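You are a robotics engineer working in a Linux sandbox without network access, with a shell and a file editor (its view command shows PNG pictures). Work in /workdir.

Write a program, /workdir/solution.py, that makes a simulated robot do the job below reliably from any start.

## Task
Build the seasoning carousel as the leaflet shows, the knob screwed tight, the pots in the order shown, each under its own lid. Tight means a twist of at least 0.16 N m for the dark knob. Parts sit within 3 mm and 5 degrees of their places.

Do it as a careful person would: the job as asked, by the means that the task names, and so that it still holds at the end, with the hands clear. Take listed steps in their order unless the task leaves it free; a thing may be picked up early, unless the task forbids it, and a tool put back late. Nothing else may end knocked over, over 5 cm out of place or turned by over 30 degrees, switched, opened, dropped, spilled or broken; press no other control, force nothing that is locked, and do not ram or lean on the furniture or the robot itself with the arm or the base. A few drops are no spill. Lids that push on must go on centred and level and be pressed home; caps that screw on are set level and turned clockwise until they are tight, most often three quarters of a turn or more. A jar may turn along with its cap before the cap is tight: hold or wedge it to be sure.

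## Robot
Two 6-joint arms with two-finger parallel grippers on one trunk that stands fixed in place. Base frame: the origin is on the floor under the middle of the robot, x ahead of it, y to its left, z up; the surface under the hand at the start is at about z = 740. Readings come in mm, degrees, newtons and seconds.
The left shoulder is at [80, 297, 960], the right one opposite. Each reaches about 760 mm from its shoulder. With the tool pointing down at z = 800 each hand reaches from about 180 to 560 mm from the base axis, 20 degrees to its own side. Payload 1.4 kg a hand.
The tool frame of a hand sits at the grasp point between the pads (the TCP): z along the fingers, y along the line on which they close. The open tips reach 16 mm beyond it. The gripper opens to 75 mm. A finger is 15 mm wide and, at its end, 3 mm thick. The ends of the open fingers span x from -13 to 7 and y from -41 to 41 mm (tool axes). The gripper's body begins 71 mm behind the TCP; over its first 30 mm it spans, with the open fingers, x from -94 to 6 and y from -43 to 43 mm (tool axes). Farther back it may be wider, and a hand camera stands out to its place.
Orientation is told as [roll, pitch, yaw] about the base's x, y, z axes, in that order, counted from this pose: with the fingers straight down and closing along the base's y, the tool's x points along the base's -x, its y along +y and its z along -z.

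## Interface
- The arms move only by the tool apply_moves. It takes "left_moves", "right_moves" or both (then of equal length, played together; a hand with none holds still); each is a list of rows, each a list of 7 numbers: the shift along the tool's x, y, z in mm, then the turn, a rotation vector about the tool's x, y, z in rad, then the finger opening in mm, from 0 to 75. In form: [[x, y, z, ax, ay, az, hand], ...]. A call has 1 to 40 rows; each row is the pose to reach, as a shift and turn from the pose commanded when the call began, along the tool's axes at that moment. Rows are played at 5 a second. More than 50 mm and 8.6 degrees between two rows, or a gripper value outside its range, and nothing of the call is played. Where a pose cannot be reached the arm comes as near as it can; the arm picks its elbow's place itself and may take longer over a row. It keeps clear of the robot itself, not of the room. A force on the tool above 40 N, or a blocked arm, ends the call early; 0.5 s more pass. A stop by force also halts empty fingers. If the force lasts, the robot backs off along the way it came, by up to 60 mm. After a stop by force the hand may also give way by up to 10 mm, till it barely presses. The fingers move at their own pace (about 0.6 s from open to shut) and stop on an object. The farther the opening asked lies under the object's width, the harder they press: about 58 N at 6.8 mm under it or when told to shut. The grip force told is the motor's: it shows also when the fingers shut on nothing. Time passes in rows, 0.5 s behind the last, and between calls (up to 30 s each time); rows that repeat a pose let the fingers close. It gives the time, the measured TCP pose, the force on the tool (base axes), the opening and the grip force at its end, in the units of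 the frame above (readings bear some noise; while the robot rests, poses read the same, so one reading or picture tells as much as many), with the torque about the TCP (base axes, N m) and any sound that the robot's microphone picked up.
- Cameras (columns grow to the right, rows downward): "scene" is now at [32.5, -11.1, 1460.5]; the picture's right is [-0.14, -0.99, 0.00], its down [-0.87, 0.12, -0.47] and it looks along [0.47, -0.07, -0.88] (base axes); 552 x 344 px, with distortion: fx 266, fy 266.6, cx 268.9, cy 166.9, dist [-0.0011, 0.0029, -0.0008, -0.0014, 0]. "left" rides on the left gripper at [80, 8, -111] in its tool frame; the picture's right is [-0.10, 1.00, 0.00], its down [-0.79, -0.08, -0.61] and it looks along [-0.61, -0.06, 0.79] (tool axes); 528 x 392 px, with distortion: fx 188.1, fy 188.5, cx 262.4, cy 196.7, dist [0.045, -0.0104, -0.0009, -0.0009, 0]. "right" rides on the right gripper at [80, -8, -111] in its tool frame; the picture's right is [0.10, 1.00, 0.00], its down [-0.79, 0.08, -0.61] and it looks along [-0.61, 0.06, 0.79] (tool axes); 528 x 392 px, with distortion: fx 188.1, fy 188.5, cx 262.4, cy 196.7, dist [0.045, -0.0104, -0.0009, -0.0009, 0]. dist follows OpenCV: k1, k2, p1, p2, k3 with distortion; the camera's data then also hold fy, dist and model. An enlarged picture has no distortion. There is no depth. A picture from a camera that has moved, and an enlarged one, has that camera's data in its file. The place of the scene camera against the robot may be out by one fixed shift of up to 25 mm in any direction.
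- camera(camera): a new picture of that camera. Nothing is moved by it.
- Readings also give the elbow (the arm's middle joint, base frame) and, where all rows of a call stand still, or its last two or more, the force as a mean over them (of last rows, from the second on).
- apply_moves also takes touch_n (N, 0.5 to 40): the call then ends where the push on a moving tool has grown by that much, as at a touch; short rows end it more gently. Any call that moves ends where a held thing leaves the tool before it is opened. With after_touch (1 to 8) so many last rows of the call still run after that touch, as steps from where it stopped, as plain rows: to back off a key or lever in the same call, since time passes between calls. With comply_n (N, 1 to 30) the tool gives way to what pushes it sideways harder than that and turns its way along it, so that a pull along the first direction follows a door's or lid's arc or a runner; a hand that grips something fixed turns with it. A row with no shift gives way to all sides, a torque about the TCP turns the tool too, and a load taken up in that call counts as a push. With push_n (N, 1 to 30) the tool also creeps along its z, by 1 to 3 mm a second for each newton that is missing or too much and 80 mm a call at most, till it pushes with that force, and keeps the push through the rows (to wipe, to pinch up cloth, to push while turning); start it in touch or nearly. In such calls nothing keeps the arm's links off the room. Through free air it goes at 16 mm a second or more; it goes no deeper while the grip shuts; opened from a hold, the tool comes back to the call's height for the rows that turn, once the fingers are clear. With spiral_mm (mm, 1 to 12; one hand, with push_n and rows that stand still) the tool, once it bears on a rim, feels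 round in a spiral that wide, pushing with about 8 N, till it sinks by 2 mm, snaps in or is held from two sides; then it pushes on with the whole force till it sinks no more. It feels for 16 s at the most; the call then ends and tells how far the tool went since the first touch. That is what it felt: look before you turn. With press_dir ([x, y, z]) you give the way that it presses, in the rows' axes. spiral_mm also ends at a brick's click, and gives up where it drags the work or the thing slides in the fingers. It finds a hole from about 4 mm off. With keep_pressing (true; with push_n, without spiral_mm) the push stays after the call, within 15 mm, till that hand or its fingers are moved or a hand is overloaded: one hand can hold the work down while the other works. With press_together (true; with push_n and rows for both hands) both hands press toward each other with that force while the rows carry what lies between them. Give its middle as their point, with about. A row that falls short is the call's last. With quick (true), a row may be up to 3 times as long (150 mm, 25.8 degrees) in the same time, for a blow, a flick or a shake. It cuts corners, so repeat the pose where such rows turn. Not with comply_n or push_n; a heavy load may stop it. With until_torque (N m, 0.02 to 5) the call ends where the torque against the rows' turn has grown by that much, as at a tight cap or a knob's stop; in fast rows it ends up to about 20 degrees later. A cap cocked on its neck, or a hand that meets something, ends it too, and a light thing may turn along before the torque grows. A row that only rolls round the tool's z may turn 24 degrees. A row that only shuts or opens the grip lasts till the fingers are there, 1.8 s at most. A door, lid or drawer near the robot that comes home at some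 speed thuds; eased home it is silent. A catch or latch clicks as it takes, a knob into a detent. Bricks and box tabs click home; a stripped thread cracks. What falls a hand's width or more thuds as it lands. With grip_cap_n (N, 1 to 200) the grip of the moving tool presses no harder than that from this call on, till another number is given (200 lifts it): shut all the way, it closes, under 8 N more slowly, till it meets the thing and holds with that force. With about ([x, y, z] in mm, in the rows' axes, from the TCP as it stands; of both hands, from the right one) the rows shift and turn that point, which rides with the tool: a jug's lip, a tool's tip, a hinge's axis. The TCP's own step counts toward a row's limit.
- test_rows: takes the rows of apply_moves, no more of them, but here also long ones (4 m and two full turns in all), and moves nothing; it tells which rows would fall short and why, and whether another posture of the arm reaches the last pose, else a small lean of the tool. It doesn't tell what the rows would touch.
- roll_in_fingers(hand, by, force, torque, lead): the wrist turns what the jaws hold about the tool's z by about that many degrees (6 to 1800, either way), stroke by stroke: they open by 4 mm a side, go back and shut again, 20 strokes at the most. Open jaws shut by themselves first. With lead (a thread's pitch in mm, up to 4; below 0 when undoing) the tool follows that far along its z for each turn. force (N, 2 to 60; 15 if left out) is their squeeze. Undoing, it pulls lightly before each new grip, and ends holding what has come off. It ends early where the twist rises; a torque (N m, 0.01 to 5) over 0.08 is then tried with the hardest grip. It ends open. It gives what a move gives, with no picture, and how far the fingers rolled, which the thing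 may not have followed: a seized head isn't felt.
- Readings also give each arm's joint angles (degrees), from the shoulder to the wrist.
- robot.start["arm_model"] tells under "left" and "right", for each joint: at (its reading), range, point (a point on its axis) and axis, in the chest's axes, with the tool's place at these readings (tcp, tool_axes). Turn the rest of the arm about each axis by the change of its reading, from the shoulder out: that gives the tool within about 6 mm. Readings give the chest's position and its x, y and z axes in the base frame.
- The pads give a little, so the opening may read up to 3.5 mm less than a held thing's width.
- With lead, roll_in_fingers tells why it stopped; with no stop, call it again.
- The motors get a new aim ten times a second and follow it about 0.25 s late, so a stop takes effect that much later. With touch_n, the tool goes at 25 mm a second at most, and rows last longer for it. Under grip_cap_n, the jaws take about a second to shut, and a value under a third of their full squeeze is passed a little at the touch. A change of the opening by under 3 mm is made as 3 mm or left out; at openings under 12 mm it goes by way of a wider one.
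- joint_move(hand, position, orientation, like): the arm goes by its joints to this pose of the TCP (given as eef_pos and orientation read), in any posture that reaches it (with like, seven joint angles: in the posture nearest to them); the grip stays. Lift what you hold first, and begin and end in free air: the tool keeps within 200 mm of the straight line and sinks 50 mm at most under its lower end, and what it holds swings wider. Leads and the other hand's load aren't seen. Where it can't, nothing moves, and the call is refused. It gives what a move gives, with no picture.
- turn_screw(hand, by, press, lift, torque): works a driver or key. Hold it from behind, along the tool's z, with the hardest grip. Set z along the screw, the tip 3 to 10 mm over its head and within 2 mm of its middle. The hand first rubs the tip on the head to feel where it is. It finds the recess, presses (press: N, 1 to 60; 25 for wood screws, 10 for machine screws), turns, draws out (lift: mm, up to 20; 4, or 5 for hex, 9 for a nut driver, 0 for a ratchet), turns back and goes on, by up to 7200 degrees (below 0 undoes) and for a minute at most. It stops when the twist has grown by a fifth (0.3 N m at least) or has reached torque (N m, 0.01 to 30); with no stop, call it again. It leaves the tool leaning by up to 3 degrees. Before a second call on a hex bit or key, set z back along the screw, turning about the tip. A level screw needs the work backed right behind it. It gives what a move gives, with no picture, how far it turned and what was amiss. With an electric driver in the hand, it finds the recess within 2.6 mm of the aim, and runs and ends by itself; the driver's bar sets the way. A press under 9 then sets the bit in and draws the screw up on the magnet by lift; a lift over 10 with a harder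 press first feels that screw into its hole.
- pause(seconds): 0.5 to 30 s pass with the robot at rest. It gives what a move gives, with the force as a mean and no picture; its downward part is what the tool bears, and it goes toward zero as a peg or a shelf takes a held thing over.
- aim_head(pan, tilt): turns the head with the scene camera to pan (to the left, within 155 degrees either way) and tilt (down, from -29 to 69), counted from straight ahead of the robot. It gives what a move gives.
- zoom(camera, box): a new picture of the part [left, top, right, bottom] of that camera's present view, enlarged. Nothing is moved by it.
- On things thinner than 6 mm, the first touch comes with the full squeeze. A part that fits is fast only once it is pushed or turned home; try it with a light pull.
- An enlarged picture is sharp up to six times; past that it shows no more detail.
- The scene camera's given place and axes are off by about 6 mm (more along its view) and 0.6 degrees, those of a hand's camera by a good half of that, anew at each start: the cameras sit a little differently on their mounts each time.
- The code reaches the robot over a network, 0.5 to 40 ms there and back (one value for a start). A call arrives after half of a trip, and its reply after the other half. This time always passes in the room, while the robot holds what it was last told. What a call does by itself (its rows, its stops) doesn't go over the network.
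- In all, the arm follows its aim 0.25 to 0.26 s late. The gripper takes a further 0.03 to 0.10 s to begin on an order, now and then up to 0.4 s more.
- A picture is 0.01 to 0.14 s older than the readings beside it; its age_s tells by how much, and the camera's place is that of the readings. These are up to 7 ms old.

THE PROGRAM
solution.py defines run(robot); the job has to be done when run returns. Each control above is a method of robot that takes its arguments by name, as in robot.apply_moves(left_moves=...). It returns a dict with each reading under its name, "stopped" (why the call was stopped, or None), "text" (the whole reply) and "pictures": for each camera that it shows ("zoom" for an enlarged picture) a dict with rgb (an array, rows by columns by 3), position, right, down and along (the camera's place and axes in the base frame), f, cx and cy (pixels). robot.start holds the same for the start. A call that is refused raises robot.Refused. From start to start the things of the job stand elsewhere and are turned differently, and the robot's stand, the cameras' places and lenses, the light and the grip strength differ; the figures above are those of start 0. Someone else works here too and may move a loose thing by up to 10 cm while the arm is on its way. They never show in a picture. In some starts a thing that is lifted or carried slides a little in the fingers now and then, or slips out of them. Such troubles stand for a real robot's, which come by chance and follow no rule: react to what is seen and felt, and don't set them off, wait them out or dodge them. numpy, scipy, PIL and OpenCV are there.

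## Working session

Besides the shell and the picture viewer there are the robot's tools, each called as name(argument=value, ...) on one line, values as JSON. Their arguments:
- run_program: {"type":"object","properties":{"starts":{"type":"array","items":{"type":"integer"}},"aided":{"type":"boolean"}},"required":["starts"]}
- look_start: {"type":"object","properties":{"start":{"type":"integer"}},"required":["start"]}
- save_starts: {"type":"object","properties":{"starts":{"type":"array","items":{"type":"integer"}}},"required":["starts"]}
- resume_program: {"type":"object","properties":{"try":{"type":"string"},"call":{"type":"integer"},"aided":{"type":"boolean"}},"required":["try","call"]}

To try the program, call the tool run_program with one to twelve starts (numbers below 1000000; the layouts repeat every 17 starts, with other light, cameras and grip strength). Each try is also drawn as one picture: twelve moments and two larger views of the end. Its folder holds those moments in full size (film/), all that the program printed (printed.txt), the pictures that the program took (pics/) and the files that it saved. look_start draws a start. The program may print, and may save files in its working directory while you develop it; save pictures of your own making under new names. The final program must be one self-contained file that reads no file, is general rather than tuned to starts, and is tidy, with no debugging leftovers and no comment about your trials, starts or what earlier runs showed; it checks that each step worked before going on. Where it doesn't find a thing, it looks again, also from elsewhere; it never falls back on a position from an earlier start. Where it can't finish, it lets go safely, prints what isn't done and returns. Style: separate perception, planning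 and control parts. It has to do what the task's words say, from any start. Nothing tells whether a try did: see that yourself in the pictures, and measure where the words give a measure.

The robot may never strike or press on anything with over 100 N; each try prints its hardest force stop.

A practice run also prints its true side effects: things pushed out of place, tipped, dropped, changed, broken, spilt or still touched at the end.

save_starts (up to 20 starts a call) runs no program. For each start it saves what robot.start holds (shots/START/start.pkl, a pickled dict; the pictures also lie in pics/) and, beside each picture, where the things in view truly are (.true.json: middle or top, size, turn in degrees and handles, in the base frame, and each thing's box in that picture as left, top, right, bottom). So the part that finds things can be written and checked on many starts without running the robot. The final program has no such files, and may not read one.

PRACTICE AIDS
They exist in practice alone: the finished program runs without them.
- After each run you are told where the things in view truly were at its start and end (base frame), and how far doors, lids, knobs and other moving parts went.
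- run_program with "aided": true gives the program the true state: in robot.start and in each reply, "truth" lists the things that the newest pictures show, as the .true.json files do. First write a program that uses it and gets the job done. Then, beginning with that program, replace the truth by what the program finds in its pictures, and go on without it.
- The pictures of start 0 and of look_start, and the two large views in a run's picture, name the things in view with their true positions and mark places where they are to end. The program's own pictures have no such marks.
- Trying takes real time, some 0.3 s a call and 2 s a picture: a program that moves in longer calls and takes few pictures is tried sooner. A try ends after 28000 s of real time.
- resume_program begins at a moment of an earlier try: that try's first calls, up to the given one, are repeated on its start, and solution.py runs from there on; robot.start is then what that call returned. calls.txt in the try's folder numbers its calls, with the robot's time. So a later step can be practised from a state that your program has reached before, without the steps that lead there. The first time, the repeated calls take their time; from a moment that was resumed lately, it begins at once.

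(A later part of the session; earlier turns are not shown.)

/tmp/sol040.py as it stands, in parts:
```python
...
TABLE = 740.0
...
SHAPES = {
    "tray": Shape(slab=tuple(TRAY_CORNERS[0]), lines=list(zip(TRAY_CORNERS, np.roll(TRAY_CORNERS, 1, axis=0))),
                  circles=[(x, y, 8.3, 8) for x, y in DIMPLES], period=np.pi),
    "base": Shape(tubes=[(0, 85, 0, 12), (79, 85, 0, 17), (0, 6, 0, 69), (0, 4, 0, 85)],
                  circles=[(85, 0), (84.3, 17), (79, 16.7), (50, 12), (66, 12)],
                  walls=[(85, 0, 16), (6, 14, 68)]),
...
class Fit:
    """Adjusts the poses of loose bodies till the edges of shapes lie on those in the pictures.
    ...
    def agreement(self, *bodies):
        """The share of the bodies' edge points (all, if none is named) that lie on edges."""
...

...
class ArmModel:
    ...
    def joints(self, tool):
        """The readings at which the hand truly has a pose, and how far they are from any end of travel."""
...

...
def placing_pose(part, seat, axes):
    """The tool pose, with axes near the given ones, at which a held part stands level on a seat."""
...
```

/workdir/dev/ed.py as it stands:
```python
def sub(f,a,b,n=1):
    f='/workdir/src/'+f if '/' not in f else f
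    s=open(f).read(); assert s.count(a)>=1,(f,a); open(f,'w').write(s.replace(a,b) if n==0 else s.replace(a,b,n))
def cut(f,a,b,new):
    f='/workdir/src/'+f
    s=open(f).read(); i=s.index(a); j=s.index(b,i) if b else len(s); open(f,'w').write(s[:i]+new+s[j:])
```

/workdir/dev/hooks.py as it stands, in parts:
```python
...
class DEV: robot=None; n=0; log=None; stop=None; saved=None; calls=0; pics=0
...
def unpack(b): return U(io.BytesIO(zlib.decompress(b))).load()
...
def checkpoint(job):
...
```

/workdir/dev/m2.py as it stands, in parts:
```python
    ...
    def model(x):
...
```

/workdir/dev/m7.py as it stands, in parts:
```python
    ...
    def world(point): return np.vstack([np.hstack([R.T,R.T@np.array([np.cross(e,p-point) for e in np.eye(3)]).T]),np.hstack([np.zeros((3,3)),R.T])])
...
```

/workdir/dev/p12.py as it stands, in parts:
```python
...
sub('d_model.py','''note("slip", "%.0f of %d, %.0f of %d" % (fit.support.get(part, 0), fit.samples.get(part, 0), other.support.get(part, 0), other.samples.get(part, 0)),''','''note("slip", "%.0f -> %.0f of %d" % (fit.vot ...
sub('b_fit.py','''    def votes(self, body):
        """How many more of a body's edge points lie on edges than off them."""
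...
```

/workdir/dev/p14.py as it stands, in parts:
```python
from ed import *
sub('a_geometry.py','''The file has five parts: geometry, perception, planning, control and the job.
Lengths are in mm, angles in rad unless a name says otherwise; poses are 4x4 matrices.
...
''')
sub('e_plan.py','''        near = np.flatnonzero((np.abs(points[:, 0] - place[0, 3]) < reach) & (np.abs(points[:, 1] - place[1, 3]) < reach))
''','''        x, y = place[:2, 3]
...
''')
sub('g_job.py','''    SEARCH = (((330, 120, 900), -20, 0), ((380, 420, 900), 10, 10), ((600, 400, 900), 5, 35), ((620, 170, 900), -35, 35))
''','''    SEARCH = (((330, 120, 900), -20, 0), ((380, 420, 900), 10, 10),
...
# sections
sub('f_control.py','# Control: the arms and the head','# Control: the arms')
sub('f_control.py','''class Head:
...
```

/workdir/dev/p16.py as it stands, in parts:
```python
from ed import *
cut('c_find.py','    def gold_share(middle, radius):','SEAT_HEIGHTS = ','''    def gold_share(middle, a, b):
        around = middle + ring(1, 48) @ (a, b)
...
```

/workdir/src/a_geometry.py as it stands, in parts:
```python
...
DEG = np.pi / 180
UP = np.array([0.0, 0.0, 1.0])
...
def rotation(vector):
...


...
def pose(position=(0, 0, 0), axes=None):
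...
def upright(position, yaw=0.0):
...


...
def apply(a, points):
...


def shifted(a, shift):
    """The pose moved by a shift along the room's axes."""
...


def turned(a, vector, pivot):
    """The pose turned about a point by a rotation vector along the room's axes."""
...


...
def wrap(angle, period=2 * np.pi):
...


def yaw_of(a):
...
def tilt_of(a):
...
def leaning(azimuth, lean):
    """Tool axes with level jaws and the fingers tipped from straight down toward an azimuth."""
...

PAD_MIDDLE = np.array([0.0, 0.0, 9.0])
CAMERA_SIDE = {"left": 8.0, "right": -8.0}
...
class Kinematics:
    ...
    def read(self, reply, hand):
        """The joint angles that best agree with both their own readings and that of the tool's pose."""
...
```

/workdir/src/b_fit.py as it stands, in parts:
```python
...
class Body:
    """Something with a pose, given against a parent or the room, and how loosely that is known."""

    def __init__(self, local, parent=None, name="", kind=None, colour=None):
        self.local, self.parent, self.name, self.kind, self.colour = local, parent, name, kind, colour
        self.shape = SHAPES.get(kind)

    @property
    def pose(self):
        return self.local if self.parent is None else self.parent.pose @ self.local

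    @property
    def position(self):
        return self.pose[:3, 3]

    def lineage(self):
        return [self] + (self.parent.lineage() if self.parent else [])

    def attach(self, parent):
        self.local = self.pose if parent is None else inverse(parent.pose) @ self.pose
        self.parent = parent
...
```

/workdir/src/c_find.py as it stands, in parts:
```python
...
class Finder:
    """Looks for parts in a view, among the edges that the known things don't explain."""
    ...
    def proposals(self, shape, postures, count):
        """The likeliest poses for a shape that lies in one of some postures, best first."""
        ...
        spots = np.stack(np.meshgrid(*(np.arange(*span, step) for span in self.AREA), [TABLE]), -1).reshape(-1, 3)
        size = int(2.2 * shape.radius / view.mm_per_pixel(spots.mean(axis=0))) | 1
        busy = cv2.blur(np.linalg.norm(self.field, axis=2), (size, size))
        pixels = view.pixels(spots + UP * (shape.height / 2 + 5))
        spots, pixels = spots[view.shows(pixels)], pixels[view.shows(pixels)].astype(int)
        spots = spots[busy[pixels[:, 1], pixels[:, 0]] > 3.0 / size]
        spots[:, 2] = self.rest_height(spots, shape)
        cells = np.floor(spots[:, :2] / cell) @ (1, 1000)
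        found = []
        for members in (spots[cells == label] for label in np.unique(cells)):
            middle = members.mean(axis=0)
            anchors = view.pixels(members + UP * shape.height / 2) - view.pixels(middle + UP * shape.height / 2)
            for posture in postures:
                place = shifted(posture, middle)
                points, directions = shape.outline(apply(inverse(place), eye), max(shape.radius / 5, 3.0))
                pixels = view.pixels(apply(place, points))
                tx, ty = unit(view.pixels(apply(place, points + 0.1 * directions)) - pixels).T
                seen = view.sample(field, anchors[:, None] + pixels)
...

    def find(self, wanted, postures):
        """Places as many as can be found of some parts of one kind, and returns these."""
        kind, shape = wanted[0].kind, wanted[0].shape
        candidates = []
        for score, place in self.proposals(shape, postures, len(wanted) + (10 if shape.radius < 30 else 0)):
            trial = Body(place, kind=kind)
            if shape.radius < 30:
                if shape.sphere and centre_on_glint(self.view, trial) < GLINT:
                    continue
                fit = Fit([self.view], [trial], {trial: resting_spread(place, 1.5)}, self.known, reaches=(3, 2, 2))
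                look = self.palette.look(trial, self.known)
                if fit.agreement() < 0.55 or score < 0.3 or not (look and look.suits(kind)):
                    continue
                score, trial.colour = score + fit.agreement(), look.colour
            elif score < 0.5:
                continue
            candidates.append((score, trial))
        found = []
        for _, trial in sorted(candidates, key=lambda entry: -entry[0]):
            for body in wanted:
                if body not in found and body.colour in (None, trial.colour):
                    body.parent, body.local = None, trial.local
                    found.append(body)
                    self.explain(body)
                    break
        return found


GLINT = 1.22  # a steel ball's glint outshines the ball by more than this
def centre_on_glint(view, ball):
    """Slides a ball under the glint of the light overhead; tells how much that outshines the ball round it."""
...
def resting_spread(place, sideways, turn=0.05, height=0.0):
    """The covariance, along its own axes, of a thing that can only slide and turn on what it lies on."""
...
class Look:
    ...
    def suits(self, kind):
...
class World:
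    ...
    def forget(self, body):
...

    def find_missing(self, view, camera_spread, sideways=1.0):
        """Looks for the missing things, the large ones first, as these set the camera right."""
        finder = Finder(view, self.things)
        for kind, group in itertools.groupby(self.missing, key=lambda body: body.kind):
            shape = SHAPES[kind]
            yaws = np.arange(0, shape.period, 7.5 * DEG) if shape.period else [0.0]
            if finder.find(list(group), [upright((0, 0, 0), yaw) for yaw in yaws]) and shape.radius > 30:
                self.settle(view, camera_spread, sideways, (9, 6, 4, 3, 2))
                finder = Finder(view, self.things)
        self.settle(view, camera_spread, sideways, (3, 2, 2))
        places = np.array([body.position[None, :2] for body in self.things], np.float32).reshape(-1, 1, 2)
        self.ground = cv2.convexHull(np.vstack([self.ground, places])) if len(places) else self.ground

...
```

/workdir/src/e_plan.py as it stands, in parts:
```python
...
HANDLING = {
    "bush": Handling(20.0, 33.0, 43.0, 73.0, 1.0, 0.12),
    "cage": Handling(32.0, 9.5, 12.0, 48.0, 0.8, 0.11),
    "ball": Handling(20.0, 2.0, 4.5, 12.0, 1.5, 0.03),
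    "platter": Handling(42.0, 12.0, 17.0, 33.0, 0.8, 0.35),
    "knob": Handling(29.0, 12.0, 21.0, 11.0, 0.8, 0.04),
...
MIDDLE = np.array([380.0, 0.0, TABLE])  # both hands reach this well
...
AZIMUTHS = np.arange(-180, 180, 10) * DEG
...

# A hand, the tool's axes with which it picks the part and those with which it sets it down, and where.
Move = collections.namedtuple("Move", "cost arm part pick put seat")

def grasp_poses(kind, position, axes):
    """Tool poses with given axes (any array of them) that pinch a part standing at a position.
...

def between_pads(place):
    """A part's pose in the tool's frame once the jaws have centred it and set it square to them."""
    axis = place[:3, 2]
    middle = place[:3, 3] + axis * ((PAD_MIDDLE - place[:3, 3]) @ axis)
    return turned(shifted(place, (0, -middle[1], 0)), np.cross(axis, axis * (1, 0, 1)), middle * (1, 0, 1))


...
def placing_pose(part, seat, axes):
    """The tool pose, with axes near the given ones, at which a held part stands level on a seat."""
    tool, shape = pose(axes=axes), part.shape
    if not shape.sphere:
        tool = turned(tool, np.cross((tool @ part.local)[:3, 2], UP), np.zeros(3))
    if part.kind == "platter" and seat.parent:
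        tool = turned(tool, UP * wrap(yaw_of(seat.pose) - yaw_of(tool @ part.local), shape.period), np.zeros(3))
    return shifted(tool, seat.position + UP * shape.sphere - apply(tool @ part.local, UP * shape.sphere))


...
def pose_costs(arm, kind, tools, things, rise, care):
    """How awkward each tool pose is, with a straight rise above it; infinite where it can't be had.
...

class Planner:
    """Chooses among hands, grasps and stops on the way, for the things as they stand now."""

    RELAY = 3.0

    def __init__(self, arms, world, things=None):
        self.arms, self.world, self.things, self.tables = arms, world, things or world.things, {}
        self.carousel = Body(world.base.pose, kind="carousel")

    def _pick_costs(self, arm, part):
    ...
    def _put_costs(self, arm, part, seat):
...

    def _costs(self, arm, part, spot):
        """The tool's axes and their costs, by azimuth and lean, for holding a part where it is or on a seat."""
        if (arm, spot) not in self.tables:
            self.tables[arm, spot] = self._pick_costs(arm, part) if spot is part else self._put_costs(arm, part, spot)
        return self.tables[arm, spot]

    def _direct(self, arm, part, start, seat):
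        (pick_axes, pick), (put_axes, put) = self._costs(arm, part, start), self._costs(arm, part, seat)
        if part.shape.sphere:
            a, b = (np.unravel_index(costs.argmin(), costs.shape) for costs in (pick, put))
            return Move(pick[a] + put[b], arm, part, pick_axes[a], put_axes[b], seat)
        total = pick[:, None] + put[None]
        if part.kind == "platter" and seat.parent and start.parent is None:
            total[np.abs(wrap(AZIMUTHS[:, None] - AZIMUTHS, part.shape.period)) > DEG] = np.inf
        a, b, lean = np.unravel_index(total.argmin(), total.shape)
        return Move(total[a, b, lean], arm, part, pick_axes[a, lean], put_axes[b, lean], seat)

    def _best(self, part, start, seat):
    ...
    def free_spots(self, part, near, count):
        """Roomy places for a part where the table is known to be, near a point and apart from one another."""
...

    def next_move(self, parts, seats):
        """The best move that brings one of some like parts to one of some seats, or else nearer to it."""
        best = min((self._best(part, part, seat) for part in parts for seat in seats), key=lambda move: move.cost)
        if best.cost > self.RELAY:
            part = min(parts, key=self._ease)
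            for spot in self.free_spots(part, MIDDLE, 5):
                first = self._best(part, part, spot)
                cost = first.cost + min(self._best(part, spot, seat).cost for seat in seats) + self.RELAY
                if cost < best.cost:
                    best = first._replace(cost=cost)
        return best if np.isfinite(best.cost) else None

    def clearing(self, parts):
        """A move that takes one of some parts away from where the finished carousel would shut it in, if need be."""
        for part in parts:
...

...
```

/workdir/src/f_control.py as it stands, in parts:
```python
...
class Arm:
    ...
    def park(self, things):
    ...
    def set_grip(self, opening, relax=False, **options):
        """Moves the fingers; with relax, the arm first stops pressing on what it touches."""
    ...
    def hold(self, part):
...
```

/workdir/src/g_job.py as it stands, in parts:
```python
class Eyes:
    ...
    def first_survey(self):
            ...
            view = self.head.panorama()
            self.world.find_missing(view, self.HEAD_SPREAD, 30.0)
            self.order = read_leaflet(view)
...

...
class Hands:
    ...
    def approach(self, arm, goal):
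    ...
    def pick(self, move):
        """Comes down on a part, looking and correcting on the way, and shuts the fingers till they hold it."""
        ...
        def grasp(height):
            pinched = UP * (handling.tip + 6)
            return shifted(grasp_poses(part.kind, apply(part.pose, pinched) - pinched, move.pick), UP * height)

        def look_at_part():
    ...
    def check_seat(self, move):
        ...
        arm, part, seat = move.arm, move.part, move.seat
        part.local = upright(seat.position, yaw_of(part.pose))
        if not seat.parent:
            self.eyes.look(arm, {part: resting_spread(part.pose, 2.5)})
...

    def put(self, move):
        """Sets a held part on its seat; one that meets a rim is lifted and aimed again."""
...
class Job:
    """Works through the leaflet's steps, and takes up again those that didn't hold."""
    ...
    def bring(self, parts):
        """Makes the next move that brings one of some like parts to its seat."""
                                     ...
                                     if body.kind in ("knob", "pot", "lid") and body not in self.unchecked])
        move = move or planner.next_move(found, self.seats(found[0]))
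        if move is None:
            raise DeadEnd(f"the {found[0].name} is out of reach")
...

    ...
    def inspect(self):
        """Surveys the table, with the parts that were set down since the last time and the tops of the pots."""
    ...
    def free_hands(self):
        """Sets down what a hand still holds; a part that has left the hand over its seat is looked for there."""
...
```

```bash
cd /workdir/dev; cat t16.py | head -30; cat > p17.py <<'E'
from ed import *
sub('a_geometry.py','''PAD_MIDDLE = ''','''FALLEN = {"bush": [97.3 * DEG], "knob": [90 * DEG, 180 * DEG], "pot": [90 * DEG, 180 * DEG]}  # tilts at rest


def lying(shape, spot, heading, tilt):
    """The pose of a part that lies with its middle over a spot of the table and its top tilted toward a heading."""
    axes = rotation(UP * heading) @ rotation([0, tilt, 0])
    lift = (shape.tubes[:, 3:4] * np.sin(tilt) - shape.tubes[:, 4:] * np.cos(tilt)).max()
    return pose(spot + UP * lift - axes[:, 2] * (1, 1, 0) * shape.height / 2, axes)


PAD_MIDDLE = ''')
sub('b_fit.py','''    def lineage(self):
''','''    @property
    def fallen(self):
        return self.kind in FALLEN and tilt_of(self.pose) > 60 * DEG

    def lineage(self):
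''')
sub('e_plan.py','''
# A hand, the tool's axes''','''# A fallen part may be pinched across its axis from any side; these are along its own axes.
ALL_ROUND = np.array([[leaning(azimuth, lean * DEG) for lean in range(-180, 180, 3)] for azimuth in AZIMUTHS])

# A hand, the tool's axes''')
sub('e_plan.py','''def between_pads(place):''','''def turning_grasps(part, axes):
    """Tool poses with given axes that pinch a part however it lies: near its top if they come from that side."""
    axis, half = part.pose[:3, 2], part.shape.height / 2
    height = half + (half - 7) * np.clip(-2 * axes[..., 2] @ axis, 0, 1)
    tools = np.tile(np.eye(4), axes.shape[:-2] + (1, 1))
    tools[..., :3, :3] = axes
    tools[..., :3, 3] = part.position + axis * height[..., None] - 11 * axes[..., 2]
    return tools


def picking_pose(part, axes):
    """The tool pose with given axes that takes a part, which may also stand askew or have fallen over."""
    pinched = UP * (HANDLING[part.kind].tip + 6)
    if part.fallen:
        return turning_grasps(part, axes)
    return grasp_poses(part.kind, apply(part.pose, pinched) - pinched, axes)


def between_pads(place):''')
sub('e_plan.py','''        tool = turned(tool, np.cross((tool @ part.local)[:3, 2], UP), np.zeros(3))
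''','''        axis = seat.pose[:3, 2] if seat.fallen else UP
        tool = turned(tool, np.cross((tool @ part.local)[:3, 2], axis), np.zeros(3))
''')
sub('e_plan.py','''    def _costs(self, arm, part, spot):
        """The tool's axes and their costs, by azimuth and lean, for holding a part where it is or on a seat."""
        if (arm, spot) not in self.tables:
            self.tables[arm, spot] = self._pick_costs(arm, part) if spot is part else self._put_costs(arm, part, spot)
        return self.tables[arm, spot]
''','''    def _turning_costs(self, arm, part, spot):
        axes, things = spot.pose[:3, :3] @ ALL_ROUND, [body for body in self.things if body is not part] + [spot]
        from_above = (axes[..., 2, 2] < -0.3) & (np.abs(axes[..., 2, 1]) < 0.53)
        costs = np.full(from_above.shape, np.inf)
        costs[from_above] = pose_costs(arm, part.kind, turning_grasps(spot, axes[from_above]), things, 50.0, 0.3)
        return axes, costs

    def _costs(self, arm, part, spot):
        """The tool's axes and their costs, by azimuth and lean, for holding a part where it is or on a seat."""
        if (arm, spot) not in self.tables:
            self.tables[arm, spot] = (self._turning_costs(arm, part, spot) if part.fallen else
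                                      self._pick_costs(arm, part) if spot is part else self._put_costs(arm, part, spot))
        return self.tables[arm, spot]
''')
cut('e_plan.py','    def next_move(self, parts, seats):','    def clearing(','''    def _by_way_of(self, part, stops, seats):
        """The best first move of two that bring a part to one of some seats, with the cost of both."""
        moves = [self._best(part, part, stop) for stop in stops]
        return [move._replace(cost=move.cost + min(self._best(part, move.seat, seat).cost for seat in seats) + self.RELAY)
                for move in moves if np.isfinite(move.cost)]

    def next_move(self, parts, seats):
        """The best move that brings one of some like parts to one of some seats, or else nearer to it."""
        moves = [self._best(part, part, seat) for part in parts for seat in seats]
        if min(move.cost for move in moves) > self.RELAY:
            part = min(parts, key=self._ease)
            moves += self._by_way_of(part, self.free_spots(part, MIDDLE, 5), seats)
        return cheapest(moves)

    def righting(self, part):
        """The best move that stands a fallen part up on the table, or else lays it so that the next one can."""
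        seats = [seat for y in (-200, 0, 200) for seat in self.free_spots(part, MIDDLE + (0, y, 0), 2)]
        stops = [Body(lying(part.shape, seat.position, heading, FALLEN[part.kind][0]), kind=part.kind)
                 for seat in seats[::2] for heading in AZIMUTHS[::3]]
        return cheapest([self._best(part, part, seat) for seat in seats] + self._by_way_of(part, stops, seats))

''')
sub('e_plan.py','''class Planner:
''','''def cheapest(moves):
    return min((move for move in moves if np.isfinite(move.cost)), key=lambda move: move.cost, default=None)


class Planner:
''')
sub('e_plan.py','''        total = pick[:, None] + put[None]
        if part.kind == "platter" and seat.parent and start.parent is None:
            total[np.abs(wrap(AZIMUTHS[:, None] - AZIMUTHS, part.shape.period)) > DEG] = np.inf
''','''        total = pick[:, None] + put[None]
        if part.kind == "platter" and seat.parent and start.parent is None:
            total[np.abs(wrap(AZIMUTHS[:, None] - AZIMUTHS, part.shape.period)) > DEG] = np.inf
''')
sub('g_job.py','''            pinched = UP * (handling.tip + 6)
            return shifted(grasp_poses(part.kind, apply(part.pose, pinched) - pinched, move.pick), UP * height)
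''','''            return shifted(picking_pose(part, move.pick), UP * height)
''')
sub('g_job.py','''        part.local = upright(seat.position, yaw_of(part.pose))
''','''        part.local = seat.pose if seat.fallen else upright(seat.position, yaw_of(part.pose))
''')
sub('g_job.py','''        move = move or planner.next_move(found, self.seats(found[0]))
''','''        elif found[0].fallen:
            move = planner.righting(found[0])
        move = move or planner.next_move(found, self.seats(found[0]))
''')
E
python p17.py; cat > t82.py <<'E'
from hk import *
import random
rng=np.random.default_rng(int(sys.argv[1]))
runs=sorted(glob.glob('/workdir/runs/039_start*'))
note=lambda *a,**k:0
def desc(m):
    j=[m.arm.model.joints(t)[0] for t in (picking_pose(m.part,m.pick),turning_grasps(m.seat,m.put))]
    return '%s cost %.1f pick %s put %s %s %s'%(m.arm.hand,m.cost,np.round(j[0][2:]/DEG),np.round(j[1][2:]/DEG),'lie' if m.seat.fallen else 'UP',m.seat.position[:2].round())
for run in runs:
    f=sorted(glob.glob(run+'/c_*.bin'))[0]
    for kind,tilt in (('bush',0),('pot',0),('knob',0),('pot',1)):
        job,_=unpack(open(f,'rb').read()); w=job.world
        part={'bush':w.bush,'pot':w.pots['red'],'knob':w.knob}[kind]
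        while True:
            p=part.position+np.r_[rng.normal(0,45,2),0]
            if min(np.linalg.norm((p-b.position)[:2])-b.shape.radius for b in w.things if b is not part)>28: break
        part.local=lying(part.shape,p,rng.uniform(-3.14,3.14),FALLEN[kind][tilt])
        t=time.process_time();out=[]
        d=min(np.linalg.norm((p-a.kinematics.points[0])[:2]) for a in job.arms)
        for k in range(3):
            m=Planner(job.arms,w).righting(part)
            if not m: out.append('NONE');break
            out.append(desc(m)); part.local=m.seat.pose
            if not part.fallen: break
        print(run[-3:],kind,tilt,'d %.0f'%d,' | '.join(out),'%.0fs'%(time.process_time()-t),flush=True)
E
OMP_NUM_THREADS=1 timeout 560 python t82.py 1
```

```text
from tools import *
note=lambda *a,**k:0
M={**pickle.load(open('dev/map_a.pkl','rb')),**pickle.load(open('dev/map_b.pkl','rb'))}
class FA:
    def __init__(s,st,h):
        s.hand=h;s.kinematics=Kinematics(st['arm_model'][h],pose(st['chest position'],np.transpose(st['chest axes'])));s.model=ArmModel(s.kinematics)
true=pickle.load(open('dev/truemaps.pkl','rb'))
def al(R): return '%d/%d'%(round(np.arctan2(R[0,1],R[1,1])/-DEG),round(np.arccos(-R[2,2])/DEG))+('r%d'%(np.arctan2(R[2,1],-R[2,0])/DEG))*int(abs(R[2,1])>.1)
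for s in map(int,sys.argv[1:]):
    st=pickle.load(open(f'runs/{survey_run(s)}/log.pkl','rb'))[0];A=[FA(st,h) for h in HANDS]
    T=true[s][0]@inverse(M[s][0]);T=upright([T[0,3]+T[0,2]*740,T[1,3]+T[1,2]*740,0],yaw_of(T))
    B={n:Body(T@p,name=n,kind=k) for n,k,c,p in M[s][1]};base=B['base'];base.local=upright(base.position)
    class W: base=B['base'];things=list(B.values());ground=cv2.convexHull(np.array([b.position[:2] for b in B.values()],np.float32))
    t=time.time();line='%d base %s: '%(s,base.position[:2].round())
    def do(parts,seats):
        global line
        while parts:
            for k in range(3):
                m=Planner(A,W).next_move(parts,seats)
                if m is None: line+=' FAIL %s |'%parts[0].name;m=Move(0,0,parts[0],0,0,seats[0]);m.part.parent,m.part.local=m.seat.parent,m.seat.local;break
                bend=lambda pos,ax:(m.arm.model.joints(grasp_poses(m.part.kind,pos,ax))[0][2]-m.arm.kinematics.straight)/DEG
                b=bend(m.part.position,m.pick),bend(m.seat.position,m.put)
                if m.cost>3 or min(b)<36 or m.seat.parent is None: line+=' %s %s c%.1f %s>%s b%d>%d%s |'%(m.part.name,m.arm.hand[0],m.cost,al(m.pick),al(m.put),*b,'' if m.seat.parent else ' R')
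                m.part.parent,m.part.local=m.seat.parent,m.seat.local
                if m.seat.parent: break
            parts.remove(m.part)
            if m.seat in seats: seats.remove(m.seat)
    S=lambda k,p,par: Body(upright(p),par,kind=k)
    do([B['bush']],[S('bush',(0,0,12),base)]);do([B['cage']],[S('cage',(0,0,17),base)])
    do([b for b in B.values() if b.kind=='ball'],[S('ball',(x,y,-5),B['cage']) for x,y in HOLES])
100 bush 0 d 499 right cost 3.4 pick [114. -17.  73. -18.] put [91. 63. 45. 52.] UP [ 396. -240.] 8s
100 pot 0 d 214 right cost 2.4 pick [102.  63.  85.   9.] put [ 82. -19.  91.   0.] UP [357. 255.] 8s
100 knob 0 d 381 left cost 5.7 pick [116.  15.  96.  22.] put [138.   8.  99.  35.] lie [335. 246.] | left cost 2.4 pick [87. 65. 77. 19.] put [ 89. -25.  93.  -0.] UP [ 364. -255.] 17s
100 pot 1 d 294 right cost 7.7 pick [97. 60. 61. 42.] put [101. -18.  93.   3.] lie [287. 177.] | left cost 2.2 pick [122.  38.  64.  47.] put [ 85. -22.  91.  -1.] UP [ 387. -255.] 13s
101 bush 0 d 348 left cost 2.8 pick [141. -15. 135.  59.] put [103.  56. 126. -43.] UP [336. 210.] 11s
101 pot 0 d 323 right cost 2.4 pick [86. 61. 69. 40.] put [104. -35.  93.   2.] UP [327. 210.] 10s
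101 knob 0 d 343 left cost 2.3 pick [102.  42.  61.  61.] put [127. -47.  90.   1.] UP [380. -75.] 11s
101 pot 1 d 321 right cost 7.8 pick [ 90.  59. 119. -45.] put [ 95. -19.  93.   2.] lie [317. 192.] | left cost 2.3 pick [113.  41.  66.  51.] put [127. -50.  92.   2.] UP [372. -90.] 17s
114 bush 0 d 404 right cost 6.2 pick [85. 34. 97. 38.] put [ 87.  33.  81. -33.] lie [351.  34.] | left cost 2.9 pick [136.  -9.  49. -58.] put [94. 59. 51. 52.] UP [396. 195.] 19s
114 pot 0 d 337 right cost 4.7 pick [164. -49. 106.  20.] put [ 76.  57. 129. -65.] UP [372.  15.] 7s
114 knob 0 d 666 right cost 7.5 pick [ 61.   5.  86. -13.] put [87. -7. 87.  2.] lie [386. 180.] | left cost 2.2 pick [93. 55. 65. 52.] put [ 75. -13.  95.   0.] UP [ 470. -210.] 16s
114 pot 1 d 387 right cost 8.6 pick [71. 70. 63. 47.] put [135. -45.  81.  -2.] lie [347.  42.] | left cost 2.3 pick [103.  40.  60.  74.] put [ 75. -12.  92.  -2.] UP [ 402. -255.] 16s
116 bush 0 d 605 right cost 7.4 pick [ 53.  29.  70. -29.] put [100.   9.  64. -39.] lie [351.  64.] | left cost 2.9 pick [137. -10.  43. -65.] put [91. 56. 47. 52.] UP [351.  90.] 14s
116 pot 0 d 183 right cost 7.4 pick [ 133.   50.   53. -111.] put [ 96.  58. 127. -51.] UP [ 372. -210.] 6s
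116 knob 0 d 465 right cost 5.6 pick [ 66.  38. 100.  35.] put [91. 23. 95. 20.] lie [335.  66.] | left cost 2.2 pick [78. 60. 64. 45.] put [136. -53.  95.   2.] UP [394. -15.] 15s
116 pot 1 d 240 right cost 8.1 pick [106.  57. 106. -30.] put [126. -38.  79.  -8.] lie [347.  72.] | left cost 2.3 pick [105.  35.  58.  69.] put [ 95. -28.  89.  -2.] UP [ 372. -210.] 14s
126 bush 0 d 328 right cost 6.2 pick [126.  13.  85. -29.] put [118.  19.  82. -47.] lie [321. -34.] | right cost 2.9 pick [143. -21.  48. -55.] put [88. 60. 50. 48.] UP [321. -60.] 13s
126 pot 0 d 627 right cost 3.6 pick [ 53.  25.  43. -69.] put [91. 54. 61. 51.] UP [342. -90.] 6s
126 knob 0 d 525 left cost 2.4 pick [ 74.   6.  70. -20.] put [ 97.  57. 128. -59.] UP [364. 165.] 7s
126 pot 1 d 606 right cost 8.4 pick [ 91. -22. 107.   9.] put [106.  28.  55.  82.] lie [353. -48.] | left cost 2.2 pick [141. -39.  75. -12.] put [ 97.  59. 121. -57.] UP [342. 135.] 15s
t68 bush 0 d 570 left cost 6.7 pick [ 62.  26. 110.  30.] put [126.  21.  56. -85.] lie [366. 221.] | right cost 2.7 pick [ 88.  -6.  60. -26.] put [102.  57. 128. -46.] UP [ 351. -225.] 13s
t68 pot 0 d 631 right cost 2.2 pick [ 72.  -2. 122.  28.] put [100.  56. 116. -44.] UP [ 342. -210.] 7s
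t68 knob 0 d 508 left cost 6.5 pick [ 56.  56. 119.  78.] put [113.  12.  67. -51.] lie [350.  32.] | right cost 2.3 pick [126. -19.  49. -41.] put [ 96.  58. 118. -42.] UP [ 350. -210.] 15s
t68 pot 1 d 549 right cost 8.4 pick [54. 48. 51. 99.] put [ 97. -20.  87.  -1.] lie [362. 162.] | left cost 2.2 pick [94. 54. 62. 51.] put [115. -35.  98.   2.] UP [ 342. -150.] 15s
t70 bush 0 d 462 left cost 6.1 pick [81. 30. 88.  0.] put [ 93.  28.  79. -42.] lie [381.  26.] | right cost 2.9 pick [118.  -5.  48. -51.] put [107.  51. 131. -56.] UP [ 351. -210.] 14s
t70 pot 0 d 560 right cost 3.0 pick [ 69.  27.  39. -75.] put [ 99.  58. 116. -47.] UP [ 342. -210.] 7s
t70 knob 0 d 636 left cost 10.0 pick [ 64.  16.  77. -82.] put [88. 25. 86. -4.] lie [341. -45.] | right cost 2.3 pick [99. 41. 54. 72.] put [105. -25.  93.   2.] UP [380. 150.] 13s
t70 pot 1 d 606 right cost 8.2 pick [ 87. -16.  87.  -3.] put [98. 43. 54. 71.] lie [368. -93.] | left cost 2.2 pick [133. -49.  81.  -3.] put [ 90.  59. 113. -38.] UP [387. 270.] 14s
t71 bush 0 d 627 left cost 8.5 pick [ 56.  18. 102.  28.] put [149. -24.  71. -28.] lie [308. 127.] | right cost 3.1 pick [ 94.  20.  46. -66.] put [71. 61. 42. 67.] UP [321.  45.] 16s
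t71 pot 0 d 639 right cost 6.7 pick [ 61.  16.  73. -35.] put [ 97.   1.  71. -23.] lie [312. 186.] | left cost 2.1 pick [ 96.  58. 110. -40.] put [150. -57.  96.   0.] UP [342.  15.] 12s
t71 knob 0 d 584 left cost 8.2 pick [ 64.  30. 102.  72.] put [130.   8.  82. -27.] lie [311. 120.] | right cost 2.5 pick [ 96.  16.  42. -65.] put [ 80.  50. 127. -68.] UP [364.   0.] 15s
t71 pot 1 d 562 right cost 8.8 pick [ 98. -17.  59. -24.] put [ 64.  64. 124. -42.] lie [332.  33.] | right cost 2.7 pick [102.  28.  42. -82.] put [92. 45. 50. 73.] UP [ 462. -255.] 13s
t72 bush 0 d 491 left cost 6.2 pick [ 73.  41. 100.  47.] put [123.  16.  80. -42.] lie [291.  71.] | right cost 2.8 pick [134. -25.  56. -33.] put [104.  59.  51.  45.] UP [ 336. -240.] 12s
t72 pot 0 d 573 right cost 4.6 pick [ 61.  38.  40. -93.] put [ 93.  58. 125. -53.] UP [ 387. -210.] 6s
t72 knob 0 d 262 left cost 2.9 pick [122.  34. 119. -40.] put [ 99. -30.  92.   0.] UP [ 350. -225.] 6s
t72 pot 1 d 438 right cost 7.7 pick [68. 61. 52. 68.] put [ 88. -13.  91.   2.] lie [332. 207.] | left cost 2.2 pick [108.  47.  65.  43.] put [ 98. -28.  94.   2.] UP [ 327. -240.] 14s
t73 bush 0 d 369 right cost 6.1 pick [111.  22.  92.  12.] put [101.  29.  81. -35.] lie [306. -11.] | left cost 2.8 pick [145. -29.  52. -43.] put [109.  55.  56.  42.] UP [336. 240.] 18s
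t73 pot 0 d 519 right cost 5.5 pick [82. 22. 85. -9.] put [66. 30. 90.  3.] lie [317. 162.] | left cost 2.2 pick [116.  40.  64.  53.] put [125. -44.  87.  -1.] UP [ 357. -120.] 15s
t73 knob 0 d 371 right cost 4.8 pick [130. -22.  68. -21.] put [95. 51. 48. 64.] UP [ 364. -105.] 8s
t73 pot 1 d 524 right cost 8.1 pick [66. 44. 52. 98.] put [103. -20.  91.   3.] lie [317. 162.] | left cost 2.2 pick [116.  40.  64.  53.] put [125. -44.  87.  -1.] UP [ 357. -120.] 19s
t74 bush 0 d 296 right cost 6.3 pick [129.  17.  93.  11.] put [ 97.  34.  83. -49.] lie [366. -56.] | left cost 2.9 pick [119. -10.  52. -45.] put [67. 62. 44. 70.] UP [366. -30.] 14s
t74 pot 0 d 395 right cost 5.6 pick [ 89.  44.  90. -24.] put [134.  25.  92.  40.] lie [ 279. -214.] | right cost 2.2 pick [99. 62. 75. 24.] put [150. -54.  93.   0.] UP [357. -30.] 12s
t74 knob 0 d 350 right cost 5.7 pick [ 85.  34.  83. -30.] put [105.  24.  86. -20.] lie [373. -15.] | right cost 2.4 pick [141. -35.  72. -19.] put [ 81.  59. 128. -62.] UP [394. -90.] 16s
t74 pot 1 d 311 right cost 8.3 pick [96. 58. 61. 45.] put [143. -39.  72. -17.] lie [347. -48.] | left cost 2.8 pick [ 91.  38.  39. -88.] put [68. 46. 51. 93.] UP [387. -90.] 13s
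```

```bash
cd /workdir/dev; cat > p18.py <<'E'
from ed import *
cut('c_find.py','    def find(self, wanted, postures):','        found = []\n        for _, trial','''    def candidates(self, kind, tilt, count):
        """Likely parts of one kind that lie at a tilt, each with its score."""
        shape = SHAPES[kind]
        headings = np.arange(0, shape.period or (2 * np.pi if np.sin(tilt) > 0.5 else DEG), (12 if tilt else 7.5) * DEG)
        postures = [lying(shape, 0.0, heading, tilt) if tilt else upright((0, 0, 0), heading) for heading in headings]
        for score, place in self.proposals(shape, postures, count + (10 if shape.radius < 30 else 0)):
            trial = Body(place, kind=kind)
            if shape.radius > 30:
                if score >= 0.5:
                    yield score, trial
            elif not shape.sphere or centre_on_glint(self.view, trial) >= GLINT:
                fit = Fit([self.view], [trial], {trial: resting_spread(place, 1.5, 0.1)}, self.known, reaches=(3, 2, 2))
                look = self.palette.look(trial, self.known)
                note("candidate", kind, round(tilt / DEG), trial.position, "%.2f %.2f" % (score, fit.agreement()), look and "%s %s %.2f %.2f" % (look.suits(kind), look.colour, look.coloured, look.brightness), level=2) if fit.agreement() > 0.45 and score > 0.25 else 0  # dbg
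                if fit.agreement() >= 0.55 and score >= 0.3 and look and look.suits(kind):
                    trial.colour = look.colour
                    yield score + fit.agreement(), trial

    def find(self, wanted, tilts):
        """Places as many as can be found of some parts of one kind, and returns these."""
        candidates = [entry for tilt in tilts for entry in self.candidates(wanted[0].kind, tilt, len(wanted))]
''')
sub('c_find.py','''    def find_missing(self, view, camera_spread, sideways=1.0):
        """Looks for the missing things, the large ones first, as these set the camera right."""
        finder = Finder(view, self.things)
        for kind, group in itertools.groupby(self.missing, key=lambda body: body.kind):
            shape = SHAPES[kind]
            yaws = np.arange(0, shape.period, 7.5 * DEG) if shape.period else [0.0]
            if finder.find(list(group), [upright((0, 0, 0), yaw) for yaw in yaws]) and shape.radius > 30:
''','''    def find_missing(self, view, camera_spread, sideways=1.0, fallen=True):
        """Looks for the missing things, the large ones first, as these set the camera right."""
        finder = Finder(view, self.things)
        for kind, group in itertools.groupby(self.missing, key=lambda body: body.kind):
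            if finder.find(list(group), [0.0] + FALLEN.get(kind, []) * fallen) and SHAPES[kind].radius > 30:
''')
sub('f_control.py' if 0 else 'g_job.py','self.world.find_missing(view, self.HEAD_SPREAD, 30.0)','self.world.find_missing(view, self.HEAD_SPREAD, 30.0, fallen=False)')
E
python p18.py; cat > drop.py <<'E'
def _drop_test(self):
    w=self.world; rng=np.random.default_rng(int(abs(self.robot.start['left_eef_pos'][0])*10))
    parts=[w.bush,w.knob,w.pots['red'],w.pots['yellow'],w.lids['blue'],w.lids['green']]
    for part in parts:
        try:
            planner=Planner(self.arms,w)
            spots=planner.free_spots(part,np.array([rng.uniform(330,560),np.sign(part.position[1])*rng.uniform(50,420),TABLE]),3)
            move=cheapest([planner._best(part,part,s) for s in spots])
            if not move: continue
            self.hands.pick(move); arm=move.arm
            goal=shifted(placing_pose(part,move.seat,move.put),UP*50)
            a=rng.uniform(0,6.28)
            goal=turned(goal,np.array([np.cos(a),np.sin(a),0])*(40 if part.kind=='lid' else 30)*DEG,goal[:3,3])
            if arm.model.joints(goal)[1]<0: goal=shifted(placing_pose(part,move.seat,move.put),UP*60)
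            self.hands.approach(arm,goal)
            arm.set_grip(75); arm.hold(None); w.forget(part)
            arm.park(w.things); self.inspect()
        except Trouble as t:
            note('DROP TROUBLE',t); self.free_hands(); self.inspect()
    note('DROPPED',[(p.name,None if p.local is None else round(tilt_of(p.pose)/DEG)) for p in parts])
    checkpoint(self)
    if DEV.right: _right(self)
def _right(self):
    w=self.world
    for k in range(10):
        todo=[p for p in w.things if p.fallen]
        if not todo: break
        try:
            self.bring([todo[0]])
            if not todo[0].fallen: self.inspect()
        except Trouble as t:
            note('TROUBLE',t); self.free_hands(); self.inspect()
    self.inspect()
    print('fallen',[p.name for p in w.things if p.fallen],'missing',[p.name for p in w.missing])
DEV.right=False
Job.build=_drop_test
E
cd ..; python build.py extra=dev/drop.py
```

```text
2485 lines
```

run_program(starts=[17,19,21,25])

```text
start 17: the program ran to its end; ended at 328 s after 181 calls; force stops 0; side effects: none; picture: runs/042_start17/film.png
truly, at the start (base frame, mm): brass bush middle [649.0, 313.0, 766.0], turned 97.0 degrees; ball cage middle [687.0, 116.0, 752.0], turned -175.0 degrees; steel ball middle [270.0, 158.0, 750.0], turned -161.0 degrees; steel ball middle [683.0, 376.0, 750.0], turned -155.0 degrees; steel ball middle [584.0, 346.0, 750.0], turned 148.0 degrees; steel ball middle [468.0, 199.0, 750.0], turned 146.0 degrees; steel ball middle [268.0, 98.0, 750.0], turned 15.0 degrees; steel ball middle [355.0, 279.0, 750.0], turned -37.0 degrees; steel ball middle [706.0, 235.0, 750.0], turned -61.0 degrees; steel ball middle [369.0, 353.0, 750.0], turned 160.0 degrees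; gold platter middle [690.0, -117.0, 756.0], turned -91.0 degrees; red pot middle [680.0, -305.0, 761.0], turned 14.0 degrees; red lid middle [328.0, 87.0, 754.0], turned -171.0 degrees; green pot middle [346.0, -323.0, 761.0], turned 180.0 degrees; green lid middle [296.0, -18.0, 754.0], turned -50.0 degrees; blue pot middle [414.0, -396.0, 761.0], turned 59.0 degrees
truly, at the end (base frame, mm): brass bush middle [587.0, 194.0, 753.0], turned 67.0 degrees; ball cage middle [687.0, 116.0, 752.0], turned -175.0 degrees; steel ball middle [270.0, 158.0, 750.0], turned -161.0 degrees; steel ball middle [683.0, 376.0, 750.0], turned -155.0 degrees; steel ball middle [584.0, 346.0, 750.0], turned 148.0 degrees; steel ball middle [458.0, 163.0, 750.0], turned -140.0 degrees; steel ball middle [268.0, 98.0, 750.0], turned 15.0 degrees; steel ball middle [355.0, 279.0, 750.0], turned -37.0 degrees; steel ball middle [706.0, 235.0, 750.0], turned -61.0 degrees; steel ball middle [369.0, 353.0, 750.0], turned 160.0 degrees; gold platter middle [690.0, -117.0, 756.0], turned -91.0 degrees; red pot middle [367.0, -276.0, 761.0], turned 15.0 degrees; red lid middle [328.0, 87.0, 754.0], turned -171.0 degrees; green pot middle [346.0, -323.0, 761.0], turned 180.0 degrees; green lid middle [613.0, -362.0, 755.0], turned -91.0 degrees; blue pot middle [414.0, -396.0, 761.0], turned 59.0 degrees
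The carousel is built.
calls 181 pics 103 cpu 166

start 19: the program ran to its end; ended at 327 s after 175 calls; force stops 0; side effects: none; picture: runs/042_start19/film.png
truly, at the start (base frame, mm): brass bush middle [392.0, 20.0, 766.0], turned 109.0 degrees; ball cage middle [687.0, 155.0, 752.0], turned 18.0 degrees; steel ball middle [352.0, 83.0, 750.0], turned -128.0 degrees; steel ball middle [358.0, 231.0, 750.0], turned -20.0 degrees; steel ball middle [457.0, 107.0, 750.0], turned 94.0 degrees; steel ball middle [548.0, 117.0, 750.0], turned 70.0 degrees; steel ball middle [401.0, 229.0, 750.0], turned 18.0 degrees; steel ball middle [449.0, 415.0, 750.0], turned 44.0 degrees; steel ball middle [481.0, 348.0, 750.0], turned 88.0 degrees; gold platter middle [740.0, -167.0, 756.0], turned -89.0 degrees; red pot middle [600.0, -344.0, 761.0], turned -26.0 degrees; red lid middle [425.0, -205.0, 754.0], turned 74.0 degrees; green pot middle [698.0, -484.0, 761.0], turned 169.0 degrees; green lid middle [546.0, -542.0, 754.0], turned -152.0 degrees; blue pot middle [340.0, -307.0, 761.0], turned 3.0 degrees; blue lid middle [492.0, -333.0, 754.0], turned -65.0 degrees
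truly, at the end (base frame, mm): brass bush middle [383.0, 40.0, 766.0], turned 104.0 degrees; ball cage middle [687.0, 155.0, 752.0], turned 18.0 degrees; steel ball middle [352.0, 83.0, 750.0], turned -128.0 degrees; steel ball middle [358.0, 231.0, 750.0], turned -20.0 degrees; steel ball middle [457.0, 107.0, 750.0], turned 94.0 degrees; steel ball middle [548.0, 117.0, 750.0], turned 70.0 degrees; steel ball middle [401.0, 229.0, 750.0], turned 18.0 degrees; steel ball middle [449.0, 415.0, 750.0], turned 44.0 degrees; steel ball middle [481.0, 348.0, 750.0], turned 88.0 degrees; steel ball middle [614.0, 295.0, 750.0], turned -29.0 degrees; gold platter middle [740.0, -167.0, 756.0], turned -89.0 degrees; red pot middle [450.0, -110.0, 763.0], turned 106.0 degrees; red lid middle [425.0, -205.0, 754.0], turned 74.0 degrees; green pot middle [698.0, -484.0, 761.0], turned 169.0 degrees; green lid middle [481.0, -378.0, 754.0], turned -114.0 degrees; blue pot middle [340.0, -307.0, 761.0], turned 3.0 degrees
The carousel is built.
calls 175 pics 103 cpu 182

start 21: the program ran to its end; ended at 314 s after 177 calls; force stops 0; side effects: none; picture: runs/042_start21/film.png
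truly, at the start (base frame, mm): brass bush middle [447.0, 481.0, 766.0], turned -116.0 degrees; ball cage middle [641.0, 279.0, 752.0], turned -122.0 degrees; steel ball middle [261.0, 205.0, 750.0], turned 121.0 degrees; steel ball middle [393.0, 276.0, 750.0], turned 5.0 degrees; steel ball middle [333.0, 395.0, 750.0], turned -112.0 degrees; steel ball middle [393.0, 203.0, 750.0], turned 105.0 degrees; steel ball middle [543.0, 503.0, 750.0], turned -125.0 degrees; steel ball middle [345.0, 115.0, 750.0], turned -136.0 degrees; steel ball middle [500.0, 208.0, 750.0], turned -110.0 degrees; gold platter middle [690.0, -98.0, 756.0], turned -90.0 degrees; red pot middle [510.0, -319.0, 761.0], turned -143.0 degrees; red lid middle [235.0, -178.0, 754.0], turned 23.0 degrees; green pot middle [650.0, -252.0, 761.0], turned -162.0 degrees; green lid middle [459.0, -118.0, 754.0], turned 39.0 degrees; blue pot middle [374.0, -435.0, 761.0], turned -107.0 degrees; blue lid middle [355.0, -14.0, 754.0], turned 42.0 degrees
truly, at the end (base frame, mm): brass bush middle [393.0, 278.0, 753.0], turned -106.0 degrees; ball cage middle [641.0, 279.0, 752.0], turned -122.0 degrees; steel ball middle [261.0, 205.0, 750.0], turned 121.0 degrees; steel ball middle [574.0, 414.0, 750.0], turned -59.0 degrees; steel ball middle [393.0, 339.0, 750.0], turned 4.0 degrees; steel ball middle [333.0, 395.0, 750.0], turned -112.0 degrees; steel ball middle [437.0, 149.0, 750.0], turned -130.0 degrees; steel ball middle [543.0, 503.0, 750.0], turned -125.0 degrees; steel ball middle [345.0, 115.0, 750.0], turned -136.0 degrees; steel ball middle [500.0, 208.0, 750.0], turned -110.0 degrees; gold platter middle [690.0, -98.0, 756.0], turned -90.0 degrees; red pot middle [535.0,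 -233.0, 761.0], turned -136.0 degrees; red lid middle [235.0, -178.0, 754.0], turned 23.0 degrees; green pot middle [650.0, -252.0, 761.0], turned -162.0 degrees; green lid middle [444.0, -291.0, 754.0], turned 20.0 degrees; blue pot middle [374.0, -435.0, 761.0], turned -107.0 degrees
The carousel is built.
calls 177 pics 103 cpu 160

start 25: the program ran to its end; ended at 323 s after 186 calls; force stops 0; side effects: none; picture: runs/042_start25/film.png
truly, at the start (base frame, mm): brass bush middle [714.0, 249.0, 766.0], turned 15.0 degrees; ball cage middle [694.0, 115.0, 752.0], turned -78.0 degrees; steel ball middle [266.0, 287.0, 750.0], turned 165.0 degrees; steel ball middle [558.0, 172.0, 750.0], turned 61.0 degrees; steel ball middle [354.0, 54.0, 750.0], turned -172.0 degrees; steel ball middle [359.0, -126.0, 750.0], turned 163.0 degrees; steel ball middle [538.0, 342.0, 750.0], turned -125.0 degrees; steel ball middle [612.0, 295.0, 750.0], turned 159.0 degrees; steel ball middle [442.0, 286.0, 756.0], turned 104.0 degrees; steel ball middle [542.0, 289.0, 750.0], turned 46.0 degrees; gold platter middle [685.0, -150.0, 756.0], turned -90.0 degrees; red pot middle [529.0, -237.0, 761.0], turned -89.0 degrees; red lid middle [494.0, -312.0, 754.0], turned 96.0 degrees; green pot middle [463.0, -147.0, 761.0], turned 162.0 degrees; green lid middle [488.0, -440.0, 754.0], turned -160.0 degrees; blue pot middle [213.0, -127.0, 761.0], turned -65.0 degrees
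truly, at the end (base frame, mm): brass bush middle [563.0, 138.0, 753.0], turned 93.0 degrees; ball cage middle [694.0, 115.0, 752.0], turned -78.0 degrees; steel ball middle [266.0, 287.0, 750.0], turned 165.0 degrees; steel ball middle [558.0, 172.0, 750.0], turned 61.0 degrees; steel ball middle [354.0, 54.0, 750.0], turned -172.0 degrees; steel ball middle [359.0, -126.0, 750.0], turned 163.0 degrees; steel ball middle [538.0, 342.0, 750.0], turned -125.0 degrees; steel ball middle [612.0, 295.0, 750.0], turned 159.0 degrees; steel ball middle [442.0, 286.0, 756.0], turned 104.0 degrees; steel ball middle [542.0, 289.0, 750.0], turned 46.0 degrees; gold platter middle [685.0, -150.0, 756.0], turned -90.0 degrees; red pot middle [360.0, -271.0, 763.0], turned -63.0 degrees; red lid middle [494.0, -312.0, 754.0], turned 96.0 degrees; green pot middle [463.0, -147.0, 761.0], turned 162.0 degrees; green lid middle [482.0, -418.0, 754.0], turned -158.0 degrees; blue pot middle [213.0, -127.0, 761.0], turned -65.0 degrees
The carousel is built.
calls 186 pics 103 cpu 155
```

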